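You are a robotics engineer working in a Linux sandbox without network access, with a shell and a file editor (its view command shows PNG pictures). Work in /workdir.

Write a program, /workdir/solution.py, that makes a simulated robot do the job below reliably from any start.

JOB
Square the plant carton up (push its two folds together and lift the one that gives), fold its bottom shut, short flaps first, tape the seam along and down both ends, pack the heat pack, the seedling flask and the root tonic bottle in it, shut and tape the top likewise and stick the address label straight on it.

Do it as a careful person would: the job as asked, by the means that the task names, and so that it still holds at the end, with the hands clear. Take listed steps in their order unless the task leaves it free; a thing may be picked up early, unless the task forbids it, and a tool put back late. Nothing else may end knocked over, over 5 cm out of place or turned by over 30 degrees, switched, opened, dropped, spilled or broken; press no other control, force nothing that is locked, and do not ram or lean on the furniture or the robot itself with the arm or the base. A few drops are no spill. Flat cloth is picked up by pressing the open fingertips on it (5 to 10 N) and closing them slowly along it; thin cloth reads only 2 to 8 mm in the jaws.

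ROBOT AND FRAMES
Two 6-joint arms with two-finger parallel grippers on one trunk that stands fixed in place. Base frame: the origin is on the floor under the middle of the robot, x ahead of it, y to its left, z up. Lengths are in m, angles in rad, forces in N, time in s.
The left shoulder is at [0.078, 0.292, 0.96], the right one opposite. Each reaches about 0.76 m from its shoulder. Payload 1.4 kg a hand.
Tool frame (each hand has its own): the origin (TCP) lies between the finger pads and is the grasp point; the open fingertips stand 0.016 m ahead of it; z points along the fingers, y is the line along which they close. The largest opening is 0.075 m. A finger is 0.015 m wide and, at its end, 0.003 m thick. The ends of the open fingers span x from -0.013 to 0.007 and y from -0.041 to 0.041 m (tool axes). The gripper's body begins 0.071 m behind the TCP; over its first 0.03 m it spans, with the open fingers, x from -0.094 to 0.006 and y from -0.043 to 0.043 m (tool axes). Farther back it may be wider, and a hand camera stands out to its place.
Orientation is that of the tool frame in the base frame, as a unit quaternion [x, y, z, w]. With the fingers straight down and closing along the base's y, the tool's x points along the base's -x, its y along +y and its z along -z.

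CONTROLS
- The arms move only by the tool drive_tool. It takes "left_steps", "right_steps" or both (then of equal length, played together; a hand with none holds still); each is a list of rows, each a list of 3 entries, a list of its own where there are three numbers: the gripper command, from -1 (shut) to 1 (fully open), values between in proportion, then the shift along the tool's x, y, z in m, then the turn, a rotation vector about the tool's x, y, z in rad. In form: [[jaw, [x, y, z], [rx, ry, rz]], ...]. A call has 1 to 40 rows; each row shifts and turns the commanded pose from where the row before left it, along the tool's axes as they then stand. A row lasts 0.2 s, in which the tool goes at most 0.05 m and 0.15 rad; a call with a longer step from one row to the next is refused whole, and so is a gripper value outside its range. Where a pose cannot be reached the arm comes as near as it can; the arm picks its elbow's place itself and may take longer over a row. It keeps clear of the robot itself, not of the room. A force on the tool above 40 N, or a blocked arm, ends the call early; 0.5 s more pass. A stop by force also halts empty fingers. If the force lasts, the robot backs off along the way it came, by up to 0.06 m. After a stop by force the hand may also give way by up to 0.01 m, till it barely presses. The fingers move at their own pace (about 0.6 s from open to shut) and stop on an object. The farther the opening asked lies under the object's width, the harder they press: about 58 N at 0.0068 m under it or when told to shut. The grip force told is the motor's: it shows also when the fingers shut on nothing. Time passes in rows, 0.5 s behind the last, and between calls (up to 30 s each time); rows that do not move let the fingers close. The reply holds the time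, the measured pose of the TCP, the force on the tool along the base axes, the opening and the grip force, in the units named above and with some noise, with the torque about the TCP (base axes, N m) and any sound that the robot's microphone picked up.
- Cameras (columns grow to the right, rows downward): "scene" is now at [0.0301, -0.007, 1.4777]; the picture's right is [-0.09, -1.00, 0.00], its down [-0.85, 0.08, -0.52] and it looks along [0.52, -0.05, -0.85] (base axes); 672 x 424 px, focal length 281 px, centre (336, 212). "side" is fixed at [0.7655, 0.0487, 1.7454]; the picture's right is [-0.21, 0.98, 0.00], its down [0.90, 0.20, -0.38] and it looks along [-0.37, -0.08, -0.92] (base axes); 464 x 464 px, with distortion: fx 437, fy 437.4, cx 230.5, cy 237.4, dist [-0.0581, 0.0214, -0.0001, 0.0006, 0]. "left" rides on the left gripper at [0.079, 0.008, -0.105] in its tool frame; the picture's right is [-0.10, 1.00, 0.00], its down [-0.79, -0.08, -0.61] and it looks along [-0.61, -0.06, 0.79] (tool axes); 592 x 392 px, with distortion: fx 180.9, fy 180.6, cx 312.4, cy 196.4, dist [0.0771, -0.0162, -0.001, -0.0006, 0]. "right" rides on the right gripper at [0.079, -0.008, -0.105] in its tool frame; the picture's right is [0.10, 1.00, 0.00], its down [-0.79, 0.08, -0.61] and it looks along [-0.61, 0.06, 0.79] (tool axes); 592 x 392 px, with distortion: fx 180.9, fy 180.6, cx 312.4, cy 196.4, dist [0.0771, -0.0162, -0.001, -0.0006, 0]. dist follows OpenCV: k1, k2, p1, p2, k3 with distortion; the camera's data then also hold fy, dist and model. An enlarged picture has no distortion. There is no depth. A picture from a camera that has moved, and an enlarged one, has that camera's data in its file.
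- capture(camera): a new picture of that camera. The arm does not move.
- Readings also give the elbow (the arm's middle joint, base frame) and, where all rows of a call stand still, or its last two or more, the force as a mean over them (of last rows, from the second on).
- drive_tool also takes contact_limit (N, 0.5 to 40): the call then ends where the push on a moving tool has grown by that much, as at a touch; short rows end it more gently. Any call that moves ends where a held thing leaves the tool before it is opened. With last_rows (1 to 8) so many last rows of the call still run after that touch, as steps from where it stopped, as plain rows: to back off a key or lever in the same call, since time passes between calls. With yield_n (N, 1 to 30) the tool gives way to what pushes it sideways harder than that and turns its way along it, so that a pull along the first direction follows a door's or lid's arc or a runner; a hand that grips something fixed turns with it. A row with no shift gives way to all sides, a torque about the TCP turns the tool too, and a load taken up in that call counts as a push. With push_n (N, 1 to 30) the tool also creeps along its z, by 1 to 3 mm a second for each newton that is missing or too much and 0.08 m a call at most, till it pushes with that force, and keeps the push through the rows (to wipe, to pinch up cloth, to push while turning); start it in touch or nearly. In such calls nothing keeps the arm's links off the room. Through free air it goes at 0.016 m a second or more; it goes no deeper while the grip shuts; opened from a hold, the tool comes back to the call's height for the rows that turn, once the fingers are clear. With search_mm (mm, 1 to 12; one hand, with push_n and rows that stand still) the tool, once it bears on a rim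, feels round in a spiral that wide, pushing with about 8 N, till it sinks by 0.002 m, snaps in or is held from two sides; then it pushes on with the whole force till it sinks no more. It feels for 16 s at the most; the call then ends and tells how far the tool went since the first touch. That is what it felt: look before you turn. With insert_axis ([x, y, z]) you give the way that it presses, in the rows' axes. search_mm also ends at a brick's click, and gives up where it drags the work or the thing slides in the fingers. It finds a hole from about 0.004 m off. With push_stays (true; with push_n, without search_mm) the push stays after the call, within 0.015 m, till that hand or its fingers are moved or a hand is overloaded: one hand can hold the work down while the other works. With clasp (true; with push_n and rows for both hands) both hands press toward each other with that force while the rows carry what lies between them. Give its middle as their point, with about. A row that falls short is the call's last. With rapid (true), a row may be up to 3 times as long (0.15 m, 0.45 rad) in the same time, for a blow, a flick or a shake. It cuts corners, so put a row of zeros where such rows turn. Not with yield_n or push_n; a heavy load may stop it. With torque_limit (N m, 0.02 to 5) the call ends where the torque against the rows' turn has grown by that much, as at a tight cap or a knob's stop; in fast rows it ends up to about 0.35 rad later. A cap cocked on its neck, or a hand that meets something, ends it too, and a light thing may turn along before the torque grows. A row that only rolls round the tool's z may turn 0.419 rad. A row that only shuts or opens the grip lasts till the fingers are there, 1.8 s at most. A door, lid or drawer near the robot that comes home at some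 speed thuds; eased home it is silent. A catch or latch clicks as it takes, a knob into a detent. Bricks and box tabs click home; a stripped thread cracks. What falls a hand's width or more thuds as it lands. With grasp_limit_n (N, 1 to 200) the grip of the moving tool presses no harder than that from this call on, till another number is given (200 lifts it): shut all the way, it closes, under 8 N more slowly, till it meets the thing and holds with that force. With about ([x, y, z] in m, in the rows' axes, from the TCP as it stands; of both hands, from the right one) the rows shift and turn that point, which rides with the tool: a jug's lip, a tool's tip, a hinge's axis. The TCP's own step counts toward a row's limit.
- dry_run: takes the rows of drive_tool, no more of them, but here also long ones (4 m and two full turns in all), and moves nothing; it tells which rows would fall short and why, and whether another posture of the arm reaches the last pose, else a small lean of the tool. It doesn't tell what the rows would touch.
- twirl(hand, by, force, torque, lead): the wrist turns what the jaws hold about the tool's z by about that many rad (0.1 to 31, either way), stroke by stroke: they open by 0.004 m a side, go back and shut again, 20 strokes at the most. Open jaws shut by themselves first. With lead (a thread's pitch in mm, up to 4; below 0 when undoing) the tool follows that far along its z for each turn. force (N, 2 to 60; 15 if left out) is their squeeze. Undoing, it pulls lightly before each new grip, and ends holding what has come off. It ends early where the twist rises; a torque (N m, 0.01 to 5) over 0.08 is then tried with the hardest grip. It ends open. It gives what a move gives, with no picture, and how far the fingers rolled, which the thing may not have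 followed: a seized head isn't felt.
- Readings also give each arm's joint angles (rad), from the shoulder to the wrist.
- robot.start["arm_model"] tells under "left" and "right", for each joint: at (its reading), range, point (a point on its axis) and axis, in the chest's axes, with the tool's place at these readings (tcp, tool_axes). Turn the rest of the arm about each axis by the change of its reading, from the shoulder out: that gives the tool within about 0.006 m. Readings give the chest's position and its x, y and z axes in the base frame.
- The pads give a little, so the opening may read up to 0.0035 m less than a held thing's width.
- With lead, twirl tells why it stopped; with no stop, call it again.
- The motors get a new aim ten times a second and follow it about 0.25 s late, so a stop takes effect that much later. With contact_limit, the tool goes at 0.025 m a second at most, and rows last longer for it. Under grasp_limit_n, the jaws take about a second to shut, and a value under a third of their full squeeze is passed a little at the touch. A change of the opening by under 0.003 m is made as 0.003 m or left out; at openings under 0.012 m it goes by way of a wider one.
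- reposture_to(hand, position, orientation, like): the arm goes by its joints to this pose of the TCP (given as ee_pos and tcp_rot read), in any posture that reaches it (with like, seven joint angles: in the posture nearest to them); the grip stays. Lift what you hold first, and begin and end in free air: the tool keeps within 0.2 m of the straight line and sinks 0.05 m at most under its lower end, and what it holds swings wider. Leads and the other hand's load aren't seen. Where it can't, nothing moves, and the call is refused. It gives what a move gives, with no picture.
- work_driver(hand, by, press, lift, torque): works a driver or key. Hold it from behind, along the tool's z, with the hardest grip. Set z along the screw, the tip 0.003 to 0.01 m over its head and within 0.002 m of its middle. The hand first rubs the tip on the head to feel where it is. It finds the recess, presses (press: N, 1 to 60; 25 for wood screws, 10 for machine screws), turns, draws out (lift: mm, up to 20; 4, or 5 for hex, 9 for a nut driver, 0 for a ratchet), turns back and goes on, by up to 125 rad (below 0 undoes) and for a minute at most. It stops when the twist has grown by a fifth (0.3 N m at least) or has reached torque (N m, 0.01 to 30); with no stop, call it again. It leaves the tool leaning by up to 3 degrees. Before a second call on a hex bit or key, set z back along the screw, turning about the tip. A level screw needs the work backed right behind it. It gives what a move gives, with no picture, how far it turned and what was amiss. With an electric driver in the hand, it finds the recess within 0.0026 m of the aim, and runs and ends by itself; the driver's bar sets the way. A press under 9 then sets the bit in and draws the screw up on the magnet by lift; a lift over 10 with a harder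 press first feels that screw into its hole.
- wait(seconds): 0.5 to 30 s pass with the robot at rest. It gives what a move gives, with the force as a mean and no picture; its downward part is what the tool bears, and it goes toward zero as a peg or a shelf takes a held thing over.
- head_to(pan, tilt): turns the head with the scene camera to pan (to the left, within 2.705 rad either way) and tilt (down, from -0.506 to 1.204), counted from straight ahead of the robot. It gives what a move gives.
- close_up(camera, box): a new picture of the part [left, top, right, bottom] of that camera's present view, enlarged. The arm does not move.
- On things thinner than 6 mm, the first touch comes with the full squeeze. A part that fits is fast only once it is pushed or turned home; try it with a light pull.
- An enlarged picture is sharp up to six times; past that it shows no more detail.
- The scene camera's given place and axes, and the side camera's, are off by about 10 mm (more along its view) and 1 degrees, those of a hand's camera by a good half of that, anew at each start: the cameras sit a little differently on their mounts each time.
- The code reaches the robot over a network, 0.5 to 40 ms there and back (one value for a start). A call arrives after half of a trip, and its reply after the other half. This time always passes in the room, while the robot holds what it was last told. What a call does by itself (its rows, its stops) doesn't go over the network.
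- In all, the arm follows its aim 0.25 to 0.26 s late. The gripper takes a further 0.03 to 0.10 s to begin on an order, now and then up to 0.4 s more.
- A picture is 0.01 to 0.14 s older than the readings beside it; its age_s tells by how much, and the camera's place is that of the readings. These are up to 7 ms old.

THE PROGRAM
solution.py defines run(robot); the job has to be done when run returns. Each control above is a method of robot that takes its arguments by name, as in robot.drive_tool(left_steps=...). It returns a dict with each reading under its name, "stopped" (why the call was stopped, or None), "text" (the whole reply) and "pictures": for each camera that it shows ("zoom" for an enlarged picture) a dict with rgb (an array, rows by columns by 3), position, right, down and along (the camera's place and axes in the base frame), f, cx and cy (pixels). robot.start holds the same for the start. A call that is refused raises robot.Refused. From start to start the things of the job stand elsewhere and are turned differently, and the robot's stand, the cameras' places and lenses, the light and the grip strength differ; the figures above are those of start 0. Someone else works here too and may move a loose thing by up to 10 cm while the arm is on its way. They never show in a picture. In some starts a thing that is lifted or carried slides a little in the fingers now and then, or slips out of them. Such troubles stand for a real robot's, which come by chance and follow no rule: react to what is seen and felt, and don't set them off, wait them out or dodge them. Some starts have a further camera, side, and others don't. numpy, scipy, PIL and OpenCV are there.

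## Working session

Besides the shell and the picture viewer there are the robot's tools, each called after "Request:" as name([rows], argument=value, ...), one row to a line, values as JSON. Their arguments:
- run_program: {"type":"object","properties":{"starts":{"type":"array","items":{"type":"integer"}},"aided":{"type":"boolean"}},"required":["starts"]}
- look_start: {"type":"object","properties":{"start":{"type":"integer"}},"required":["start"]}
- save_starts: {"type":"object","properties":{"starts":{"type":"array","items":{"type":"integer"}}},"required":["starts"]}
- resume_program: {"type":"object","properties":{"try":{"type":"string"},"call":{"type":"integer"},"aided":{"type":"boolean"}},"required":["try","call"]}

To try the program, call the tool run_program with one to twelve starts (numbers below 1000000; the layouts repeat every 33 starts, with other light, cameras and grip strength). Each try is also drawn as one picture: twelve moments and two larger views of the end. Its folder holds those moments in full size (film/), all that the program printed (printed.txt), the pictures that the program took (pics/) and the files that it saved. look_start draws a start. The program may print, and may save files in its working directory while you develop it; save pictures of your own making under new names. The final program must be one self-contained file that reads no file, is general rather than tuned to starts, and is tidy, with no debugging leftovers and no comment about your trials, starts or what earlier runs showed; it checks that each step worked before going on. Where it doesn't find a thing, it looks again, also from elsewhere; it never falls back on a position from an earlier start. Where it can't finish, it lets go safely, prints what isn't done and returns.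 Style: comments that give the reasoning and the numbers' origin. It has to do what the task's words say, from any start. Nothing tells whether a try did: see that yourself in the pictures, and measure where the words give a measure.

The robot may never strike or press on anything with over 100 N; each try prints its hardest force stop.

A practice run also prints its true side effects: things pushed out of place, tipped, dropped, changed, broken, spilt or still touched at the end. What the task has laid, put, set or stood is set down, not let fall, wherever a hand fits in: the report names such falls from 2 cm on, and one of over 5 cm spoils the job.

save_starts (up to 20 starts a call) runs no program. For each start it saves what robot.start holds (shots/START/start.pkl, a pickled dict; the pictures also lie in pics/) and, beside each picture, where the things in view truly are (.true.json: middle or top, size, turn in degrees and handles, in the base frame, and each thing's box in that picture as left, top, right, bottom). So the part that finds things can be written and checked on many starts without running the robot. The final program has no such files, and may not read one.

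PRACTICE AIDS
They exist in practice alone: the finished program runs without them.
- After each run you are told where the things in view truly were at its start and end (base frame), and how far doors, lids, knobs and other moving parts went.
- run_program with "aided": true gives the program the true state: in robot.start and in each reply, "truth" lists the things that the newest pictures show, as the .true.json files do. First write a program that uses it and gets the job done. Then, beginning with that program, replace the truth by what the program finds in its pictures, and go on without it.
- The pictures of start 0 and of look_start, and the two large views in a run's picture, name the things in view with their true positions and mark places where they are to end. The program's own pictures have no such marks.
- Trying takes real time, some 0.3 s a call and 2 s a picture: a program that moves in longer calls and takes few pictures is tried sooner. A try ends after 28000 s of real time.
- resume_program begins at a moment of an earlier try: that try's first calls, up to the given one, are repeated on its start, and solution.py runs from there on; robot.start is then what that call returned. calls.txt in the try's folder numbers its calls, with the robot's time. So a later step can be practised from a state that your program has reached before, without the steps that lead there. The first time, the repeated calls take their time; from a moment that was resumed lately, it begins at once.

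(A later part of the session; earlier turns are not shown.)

```bash
cd /workdir; cat src/f_carton.py src/g_job.py src/h_square.py src/x_job.py
```

```text
# ---------------------------------------------------------------- the carton

END, SIDE_WALL, RIM = LENGTH / 2 + BOARD, WIDTH / 2 + BOARD, HEIGHT / 2 + BOARD / 2     # outer half sizes when shut
TOP, BOTTOM = 1, -1
FRONT, RIGHT, BACK, LEFT = range(4)
LYING = np.column_stack([EY, UP, EX])       # the carton's axes as it lies at first, its bottom toward the robot


class Carton:
    """Four walls hinged into a loop, with a flap at each end of each.

    T is its middle: x along the long walls, y from the front wall to the back wall, z toward the top flaps.
    angle is 0 when flat and a right angle when square; flaps[end] holds how far each flap is folded in.
    """

    def __init__(self, R, xy, angle=math.pi / 2, flaps=None):
        self.angle = angle
        self.flaps = {TOP: np.zeros(4), BOTTOM: np.zeros(4)} if flaps is None else {e: f.copy() for e, f in flaps.items()}
        self.T = pose((*xy[:2], 0.0), R)
        self.T[2, 3] = TABLE - self.plates()[..., 2].min()

    def hinges(self):
        """The four creases between the walls, from the left fold round by the front wall."""
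        rise = WIDTH / 2 * vec(-math.cos(self.angle), math.sin(self.angle), 0)
        return np.array([s * LENGTH / 2 * EX + r * rise for s, r in ((1, -1), (-1, -1), (-1, 1), (1, 1))])

    def plates(self):
        """The eight corners of each wall and flap."""
        hinges, out = self.hinges(), []
        for i in range(4):
            a, b = hinges[i], hinges[(i + 1) % 4]
            along = unit(b - a)
            normal = vec(-along[1], along[0], 0)
            short = BOARD * (i % 2)                     # the short flaps hinge one board lower, and are longer
            ends = np.array([a, b]) + BOARD / 2 * normal
            out.append((ends, -(HEIGHT / 2 - short) * UP, (HEIGHT - 2 * short) * UP, normal))
            for end in (TOP, BOTTOM):
                c, s = math.cos(self.flaps[end][i]), math.sin(self.flaps[end][i])
                out.append((ends + 0.003 * np.array([along, -along]), end * (HEIGHT / 2 - short) * UP,
                            (FLAP + short) * (end * c * UP - s * normal), c * normal + end * s * UP))
        ends, start, reach, normal = (np.array(a) for a in zip(*out))
        corner = (ends[:, :, None, None] + start[:, None, None, None] + vec(0, 1)[:, None, None] * reach[:, None, None, None]
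                  + vec(-1, 1)[:, None] * BOARD / 2 * normal[:, None, None, None])
        return apply(self.T, corner.reshape(12, 8, 3))

    def changed(self, shift=(0, 0), turn=0.0, angle=0.0):
        return Carton(rot(UP, turn) @ self.T[:3, :3], self.T[:2, 3] + shift, self.angle + angle, self.flaps)

    def hull(self):
        p = apply(inv(self.T), self.plates().reshape(-1, 3))
        return Thing(self.T @ pose((p.max(0) + p.min(0)) / 2), (p.max(0) - p.min(0)) / 2)

    def as_flat(self):
        """While it lies on its front wall: the frame that it would have if it fell flat."""
        R = self.T[:3, :3] @ LYING.T
        p = apply(self.T, self.hinges()[0]) - FLAT_HALF[1] * R[:, 1]
        return pose((*p[:2], TABLE), R)


def lying(C, angle):
    """The carton opened by angle from its flat place C."""
    return Carton(C[:3, :3] @ LYING, apply(C, (0, WIDTH / 2 * (1 - math.cos(angle)), 0)), angle)


def covered(view, balls, margin):
    """The pixels that these balls may hide."""
    mask = np.zeros(view.rgb.shape[:2], np.uint8)
    depth = apply(inv(view.T), balls[:, :3])[:, 2]
    for uv, d, r in zip(view.project(balls[:, :3]), depth, balls[:, 3]):
        if d > 0.02 and np.abs(uv).max() < 5000:
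            cv2.circle(mask, (int(uv[0]), int(uv[1])), int(view.f[0] * (r + margin) / d), 1, -1)
    return mask > 0


def card_evidence(view, arms):
    """1 where the picture shows card, lit or shaded, -1 where not, and 0 where an arm may hide it."""
    h, s, v = hsv_of(view.rgb)
    card = np.clip((s - 0.33) / 0.1, -1, 1)
    card = np.minimum(card, np.clip((16 - np.abs(h - 31)) / 4, -1, 1))
    card = np.minimum(card, np.clip((v - 0.05) / 0.03, -1, 1))
    card[(s > 0.76) & (v > 0.4)] = -1       # the heat pack's orange
    card[covered(view, arms, 0.03) & (card < 0)] = 0
    return card


def outline(view, plates, shrink=1):
    mask = np.zeros((int(view.size[1]) // shrink, int(view.size[0]) // shrink), np.uint8)
    for uv in view.project(plates):
        points = np.round(((uv + 0.5) / shrink - 0.5) * 16).astype(np.int32)
        cv2.fillConvexPoly(mask, cv2.convexHull(points), 1, cv2.LINE_8, 4)
    return mask


def climb(score, x, steps, rounds):
    """Pattern search: try each step both ways, then halve the steps."""
    x, steps = np.array(x, float), np.array(steps, float)
    best = score(x)
    for _ in range(rounds):
        for _ in range(12):
            before = best
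            for step in steps:
                for sign in (1, -1):
                    value = score(x + sign * step)
                    if value > best:
                        x, best = x + sign * step, value
                        break
            if best == before:
                break
        steps = steps / 2
    return x, best


def fit_carton(view, hidden, guess, shear=False, far=False):
    """The carton whose outline covers most card, and the share of that outline that shows card."""
    evidence = card_evidence(view, hidden)

    def made(x):
        return guess.changed(x[:2], x[2], x[3])

    def scorer(shrink):
        small = cv2.resize(evidence, None, fx=1 / shrink, fy=1 / shrink, interpolation=cv2.INTER_AREA)
        return lambda x: float(small[:int(view.size[1]) // shrink, :int(view.size[0]) // shrink]
                               [outline(view, made(x).plates(), shrink) > 0].sum())

    along = guess.T[:2, 0]
    steps = [(0.01, 0, 0, 0), (0, 0.01, 0, 0), (0, 0, 0.08, 0)]
    if shear:       # either long wall may be the one that is best seen
        steps += [(0, 0, 0, 0.1), (*(0.0075 * along), 0, 0.1), (*(-0.0075 * along), 0, 0.1)]
    starts = [np.zeros(4)]
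    if far:
        starts += [vec(a, b, 0, 0) for a in (-0.07, 0, 0.07) for b in (-0.07, 0, 0.07) if a or b]
    coarse = scorer(1 if far else 2)
    x = max((climb(coarse, x, steps, 2) for x in starts), key=lambda r: r[1])[0]
    carton = made(climb(scorer(1), x, np.array(steps) / 4, 3)[0])
    seen = evidence[(outline(view, carton.plates()) > 0) & (evidence != 0)]
    return carton, (np.mean(seen > 0) if len(seen) > 300 else 0.0)


# ---------------------------------------------------------- moving about safely

class Room:
    """What stands where, and ways for the arms that keep off it."""

    def __init__(self, rig):
        self.rig = rig
        self.things = {}
        self.held = {hand: np.zeros((0, 4)) for hand in HANDS}      # balls in the tool frame for what a hand carries

    def other(self, arm):
        return self.rig.right if arm is self.rig.left else self.rig.left

    def balls(self, arm, T=None, opening=None):
        T = arm.aim if T is None else T
        opening = max(arm.opening(), (arm.jaw + 1) / 2 * MAX_OPENING) if opening is None else opening
        return np.vstack([placed_balls(T, self.held[arm.hand]), body_balls(arm.hand, T, opening)])

    def hiding(self):
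        return np.vstack([self.balls(arm, arm.read()) for arm in self.rig.arms])

    def gaps(self, arm, T, skip=(), opening=None, beside=None):
        """The room (m) that the arm has at T: to its joints' ends, the robot's body, the other arm and each thing."""
        balls = self.balls(arm, T, opening)
        gaps = [arm.margin(T) / 8, own_gap(balls) - 0.015]
        if "arm" not in skip:
            gaps.append(balls_gap(balls, self.balls(self.other(arm)) if beside is None else beside))
        if "table" not in skip:
            gaps.append((balls[:, 2] - balls[:, 3]).min() - TABLE)
        return vec(*gaps, *(t.gap(balls) for name, t in self.things.items() if name not in skip))

    def gap(self, *args):
        return self.gaps(*args).min()

    def travel(self, arm, T, skip=()):
        """Swing to T, by way of other poses if the direct way comes nearer to anything than its two ends do."""
        start, beside, rng = arm.aim, self.balls(self.other(arm)), np.random.default_rng(0)
        ends = np.minimum(self.gaps(arm, start, skip), self.gaps(arm, T, skip))
        need = np.minimum(ends - 0.003, np.r_[0.01, 0.015, 0.045, [0.03] * (len(ends) - 3)])
        lifts = [vec(*d) for d in ((0, 0, 0.06), (0, 0, 0.12), (-0.04, 0, 0.2), (-0.04, 0.08 * SIDE[arm.hand], 0.06))]
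        routes = [[]] + [[shifted(P, d)] for d in lifts for P in (T, start)]
        routes += [[shifted(start, a), shifted(T, b)] for a in lifts for b in lifts]
        routes += [[shifted(start, d), PARK[arm.hand], shifted(T, d)] for d in lifts]
        a, b = arm.solve(start)[0], arm.solve(T)[0]
        routes += [[arm.tool_at(q + rng.normal(0, 0.35, 6) - vec(0, 0.2, 0, 0, 0, 0)) for q in middles]
                   for middles in [[(a + b) / 2]] * 40 + [[a, b]] * 80]
        best, way = -1.0, None
        for ways in routes:
            if any(arm.margin(P) < 0.05 for P in ways):
                continue
            path, spare = sum((arm.arc(B, A) for A, B in zip([start] + ways, ways + [T])), []), 0.0
            for P in path:
                spare = min(spare, (self.gaps(arm, P, skip, None, beside) - need).min())
                if spare <= best:
                    break
            if spare > best:
                best, way = spare, path
            if best == 0:
                break
        if best < -0.015:
            raise Failed("the %s arm finds no free way" % arm.hand)
        why = self.rig.play({arm: way})
        if why:
            raise Failed("the %s arm was stopped on its way: %s" % (arm.hand, why))

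    def park(self, *arms):
        for arm in arms or self.rig.arms:
            if apart(arm.aim, PARK[arm.hand])[0] > 0.02:
                self.travel(arm, PARK[arm.hand])


# ------------------------------------------------------------ squaring it up

ITEMS = ("flask", "bottle", "heat pack")
FLAT_ANGLE = rad(2)
ENTRY_X = 0.374         # from here on the left wrist clears the platform with the fingers as low as 33 degrees
FAR_LIMIT = 0.645       # the leaflet's foot begins behind this
SPRING_BACK = rad(48)   # a crease springs back this far from wherever it was bent to
TIP_MIDDLE = vec(0.002, 0, TIP)
OUTER_TIP = vec(0.002, -MAX_OPENING / 2, TIP)       # the tip of the right hand's right finger
UPPER_EDGE = vec(0.002, 0.003, TIP)                 # of the shut fingertips
PIN = 18
LEANS = np.radians((35, 27, 20, 12))                # the more the lifting finger leans, the less it needs friction


def lifting_pose(C, angle, lean, pitch, off=0.0):
    """The right hand with its outer finger against the right fold, as the right wall stands at this angle.

    The fold rests on the pad at first, the tip just under it; later the tip bears on the wall's face.
    """
    s = min(1.0, angle / rad(50))
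    reach = 0.148 + off - (0.005 * math.tan(lean)) * (1 - s) - 0.008 * s
    lean += s * (LEANS[0] - lean)
    point = (-0.11, -0.035 - reach * math.cos(angle) - 0.003 * math.sin(angle), 0.002 + reach * math.sin(angle) * (1 - 0.2 * (1 - s)))
    return tip_pose(apply(C, point), C[:3, :3] @ rot(EY, -pitch + s * (pitch - 0.2)) @ rot(EX, lean) @ frame(-UP, EY), OUTER_TIP)


class Squaring(Room):
    """The steps that turn the flat carton into a square tube."""

    def set_carton(self, carton):
        self.carton = carton
        self.things["carton"] = carton.hull()

    def see_carton(self, guess=None, shear=False):
        """Find the carton near where it should be, or failing that farther off. Returns how far off it was."""
        guess = guess or self.carton
        for far in (False, True):
            view = self.eyes.close(guess.plates().reshape(-1, 3), margin=0.45 if far else 0.2)
            carton, fill = fit_carton(view, self.hiding(), guess, shear, far)
            off = np.abs(carton.plates() - guess.plates()).max()
            note("carton", far, carton.T[:3, 3], math.degrees(carton.angle), "fill %.3f off %.4f" % (fill, off))
            if fill > 0.9 and (far or off < 0.04):
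                self.set_carton(carton)
                return off
        raise Failed("the carton is not to be seen")

    def flat_goal(self, now):
        """Where the flat carton leaves room for both hands, with the way there pushing least aside."""
        prints = {name: t.footprint() for name, t in self.things.items() if name not in ("carton", "label")}
        far = max(FAR_LIMIT, corners(flat_pose(*now), FLAT_HALF)[:, 0].max())
        others = [t for name, t in self.things.items() if name != "carton"]
        hand = hand_balls(MAX_OPENING)

        def gaps(place):
            return vec(*(Thing(flat_pose(*place), (*FLAT_HALF, 1.0)).gap(balls) for balls in prints.values()))

        def price(name):
            """An item behind the carton has free table behind it, so it may well be nudged along."""
            if name not in ITEMS:
                return 5
            return 0.15 if self.things[name].T[0, 3] > 0.58 and abs(self.things[name].T[1, 3] - now[1]) < 0.19 else 1

        need, prices = np.minimum(gaps(now), 0.012), vec(*map(price, prints))

        def cost(goal):
            way = np.array([gaps(now + s * (goal - now)) for s in (0.25, 0.5, 0.75, 1.0)])
            C = flat_pose(*goal)
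            room = clearance(placed_balls(lifting_pose(C, 0.0, LEANS[-1], 0.6, 0.012), hand), others)
            return -(0.02 * abs(goal[2] - 0.05) + 0.05 * np.linalg.norm(goal[:2] - now[:2])
                     + 5 * max(0, ENTRY_X - (goal[0] - FLAT_HALF[0] * math.cos(goal[2])))
                     + 5 * max(0, corners(C, FLAT_HALF)[:, 0].max() - far)
                     + prices @ np.maximum(need - way.min(0), 0) + 2 * max(0, 0.01 - room) + 0.1 * max(0, 0.04 - room))

        steps = [(0.02, 0, 0), (0, 0.02, 0), (0, 0, 0.1), (0, 0.02, 0.1), (0, 0.02, -0.1), (0.02, 0, 0.1), (0.02, 0, -0.1)]
        return max((climb(cost, (max(now[0], 0.505), now[1], yaw), steps, 4) for yaw in (0.05, now[2])), key=lambda r: r[1])[0]

    def slide_flat(self, goal):
        """Both hands press their shut fingertips on the flat carton and draw it along."""
        now, left, right = self.carton.as_flat(), self.rig.left, self.rig.right
        way = line(now, flat_pose(*goal), 0.012, 0.05)
        holds = {}
        for arm, y in ((left, 0.135), (right, -0.025)):
            arm.jaw, arm.push_at = SHUT, TIP_MIDDLE
            point = vec(-0.07, y, FLAT_TOP - 0.003 * (arm is left))
            R = rot(UP, -0.55 * SIDE[arm.hand]) @ rot(EY, -0.4) @ frame(-UP, EY)
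            holds[arm] = [tip_pose(apply(C, point), R) for C in [now] + way]
            self.travel(arm, shifted(holds[arm][0], 0.06 * UP))
        if self.see_carton() > 0.015:
            return
        self.rig.move_both(holds[left][0], holds[right][0], step=0.02)
        self.rig.move_both(holds[left][0], holds[right][0], pushes=(-6 * UP, -6 * UP))
        drag = 2 * unit(way[-1][:3, 3] - now[:3, 3]) - 6 * UP
        self.rig.play({arm: path[1:] for arm, path in holds.items()}, {arm: [drag] * len(way) for arm in holds})
        self.rig.move_both(left.aim, right.aim)
        self.rig.move_both(shifted(left.aim, 0.06 * UP), shifted(right.aim, 0.06 * UP))
        self.set_carton(lying(way[-1], FLAT_ANGLE))

    def lay_flat_carton(self):
        for _ in range(3):
            self.park()
            now = see_flat(self.eyes)[0]
            if now is None:
                raise Failed("the flat carton is not to be seen")
            self.set_carton(lying(flat_pose(*now), FLAT_ANGLE))
            goal = self.flat_goal(now)
            note("flat", now, goal)
            if np.all(np.abs(goal - now) < (0.006, 0.015, 0.08)):
                return
            self.slide_flat(goal)
        self.park()
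        self.see_carton()

    def opening_holds(self, C):
        """The left hand's axes, as low as may be, and the right hand's lean and pitch, all with room to work."""
        left, right = self.rig.arms
        lifts = [(lean, pitch) for lean in LEANS for pitch in (0.2, 0.4, 0.6)]
        rooms = [self.gap(right, lifting_pose(C, 0.0, *lift, 0.012), ("table", "carton", "arm"), MAX_OPENING) for lift in lifts]
        lifts = [lift for lift, room in zip(lifts, rooms) if room >= min(max(rooms), 0.008)]
        for pitch in np.radians(np.arange(32, 60, 2)):
            for heading in (-0.2, -0.1, 0.0, 0.1, 0.2):
                R = rot(UP, heading) @ rot(EY, pitch) @ frame(EX, UP)
                T = tip_pose(apply(C, (-FLAT_HALF[0] - 0.006, 0, 0.005)), R, UPPER_EDGE)
                if self.gap(left, T, ("table", "carton", "arm"), 0.0) > 0.008:
                    beside = self.balls(left, shifted(T, 0.02 * C[:3, 0]), 0.0)
                    for lift in lifts:
                        if all(balls_gap(self.balls(right, lifting_pose(C, rad(a), *lift), MAX_OPENING), beside) > 0.002
                               for a in (0, 15, 30, 50, 90, 135)):
                            return R, lift
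        raise Failed("the hands find no room at the flat carton")

    def pin_lower_layer(self, R):
        """Work the left fingertips in between the two layers and press the lower one on the table.

        Without that the stiff creases keep the carton flat, and it would rise as one with the lifted fold.
        """
        left, right = self.rig.arms
        C = self.carton.as_flat()
        X, Y = C[:3, 0], C[:3, 1]
        left.jaw = right.jaw = SHUT
        left.push_at, right.push_at = UPPER_EDGE, TIP_MIDDLE

        def tips(depth, z, y=0.0):
            return tip_pose(apply(C, (depth - FLAT_HALF[0], y, z)), R, UPPER_EDGE)

        steady = tip_pose(apply(C, (0.0, -0.015, FLAT_TOP)), rot(UP, 1.3) @ rot(EY, -0.55) @ frame(-UP, EY))
        self.travel(left, tips(-0.006, 0.05))
        self.travel(right, shifted(steady, 0.05 * UP))
        if self.see_carton() > 0.006:
            return False
        right.move(steady, step=0.02)
        right.move(steady, push=-16 * UP - 2 * X)
        left.move(tips(-0.006, 0.012), step=0.015)
        left.settle(0.0007)
        left.move(tips(-0.006, 0.0055), step=0.003)
        left.settle(0.0007)
        left.move(tips(0.005, 0.008), step=0.002, push=3 * X)
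        for depth, y in ((0.010, 0.02), (0.015, -0.02), (0.019, 0.02), (0.021, -0.01)):     # sawing eases the friction
            left.move(tips(depth, 0.011, y), step=0.008, push=5 * X + UP + 2 * np.sign(y) * Y)
        left.move(tips(0.021, 0.0085, 0.0), push=4 * X)
        note("entered", apply(inv(C) @ left.read(), UPPER_EDGE))
        left.push_at = UPPER_EDGE * (1, -1, 1)
        left.move(left.read(), push=-PIN * UP)
        note("pinned", apply(inv(C) @ left.read(), left.push_at))
        right.move(right.aim)
        right.jaw = OPEN
        right.move_by(0.05 * UP)
        return True

    def bend_walls(self, C, lift, start, end, shift=0.0):
        """Turn the right wall from start to end; meanwhile the left fingertips draw the carton to the right."""
        left, right = self.rig.arms
        Y = C[:3, 1]
        n = max(math.ceil(abs(end - start) / rad(3)), math.ceil(shift / 0.006))
        paths, pushes = {left: [], right: []}, {left: [], right: []}
        for s in np.arange(1, n + 1) / n:
            angle = start + s * (end - start)
            paths[left].append(shifted(left.aim, -s * shift * Y))
            pushes[left].append(-PIN * UP - (2 + 6 * (shift > 0)) * Y)
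            paths[right].append(shifted(lifting_pose(C, angle, *lift), -s * shift * Y))
            # The creases yield at about 3 N across the wall; a squeeze keeps the fold from slipping off the pad.
            pushes[right].append((3 * (UP * math.cos(angle) + Y * math.sin(angle)) + 6 * Y * max(0, math.cos(angle)) ** 4)
                                 * (end > start))
        self.rig.play(paths, pushes)
        return shifted(C, -shift * Y)

    def lift_fold(self, C, lift):
        right = self.rig.right
        right.push_at = OUTER_TIP
        beside = lifting_pose(C, 0.0, *lift, 0.01)
        self.travel(right, shifted(beside, 0.09 * UP))
        right.move(shifted(beside, 0.01 * UP))
        right.settle()
        right.move(beside, step=0.004)
        right.move(lifting_pose(C, 0.0, *lift), step=0.003, push=6 * C[:3, 1])


class Job(Squaring):
    def __init__(self, robot):
        self.rig = Rig(robot)
        self.eyes = Eyes(self.rig)
        Room.__init__(self, self.rig)
```

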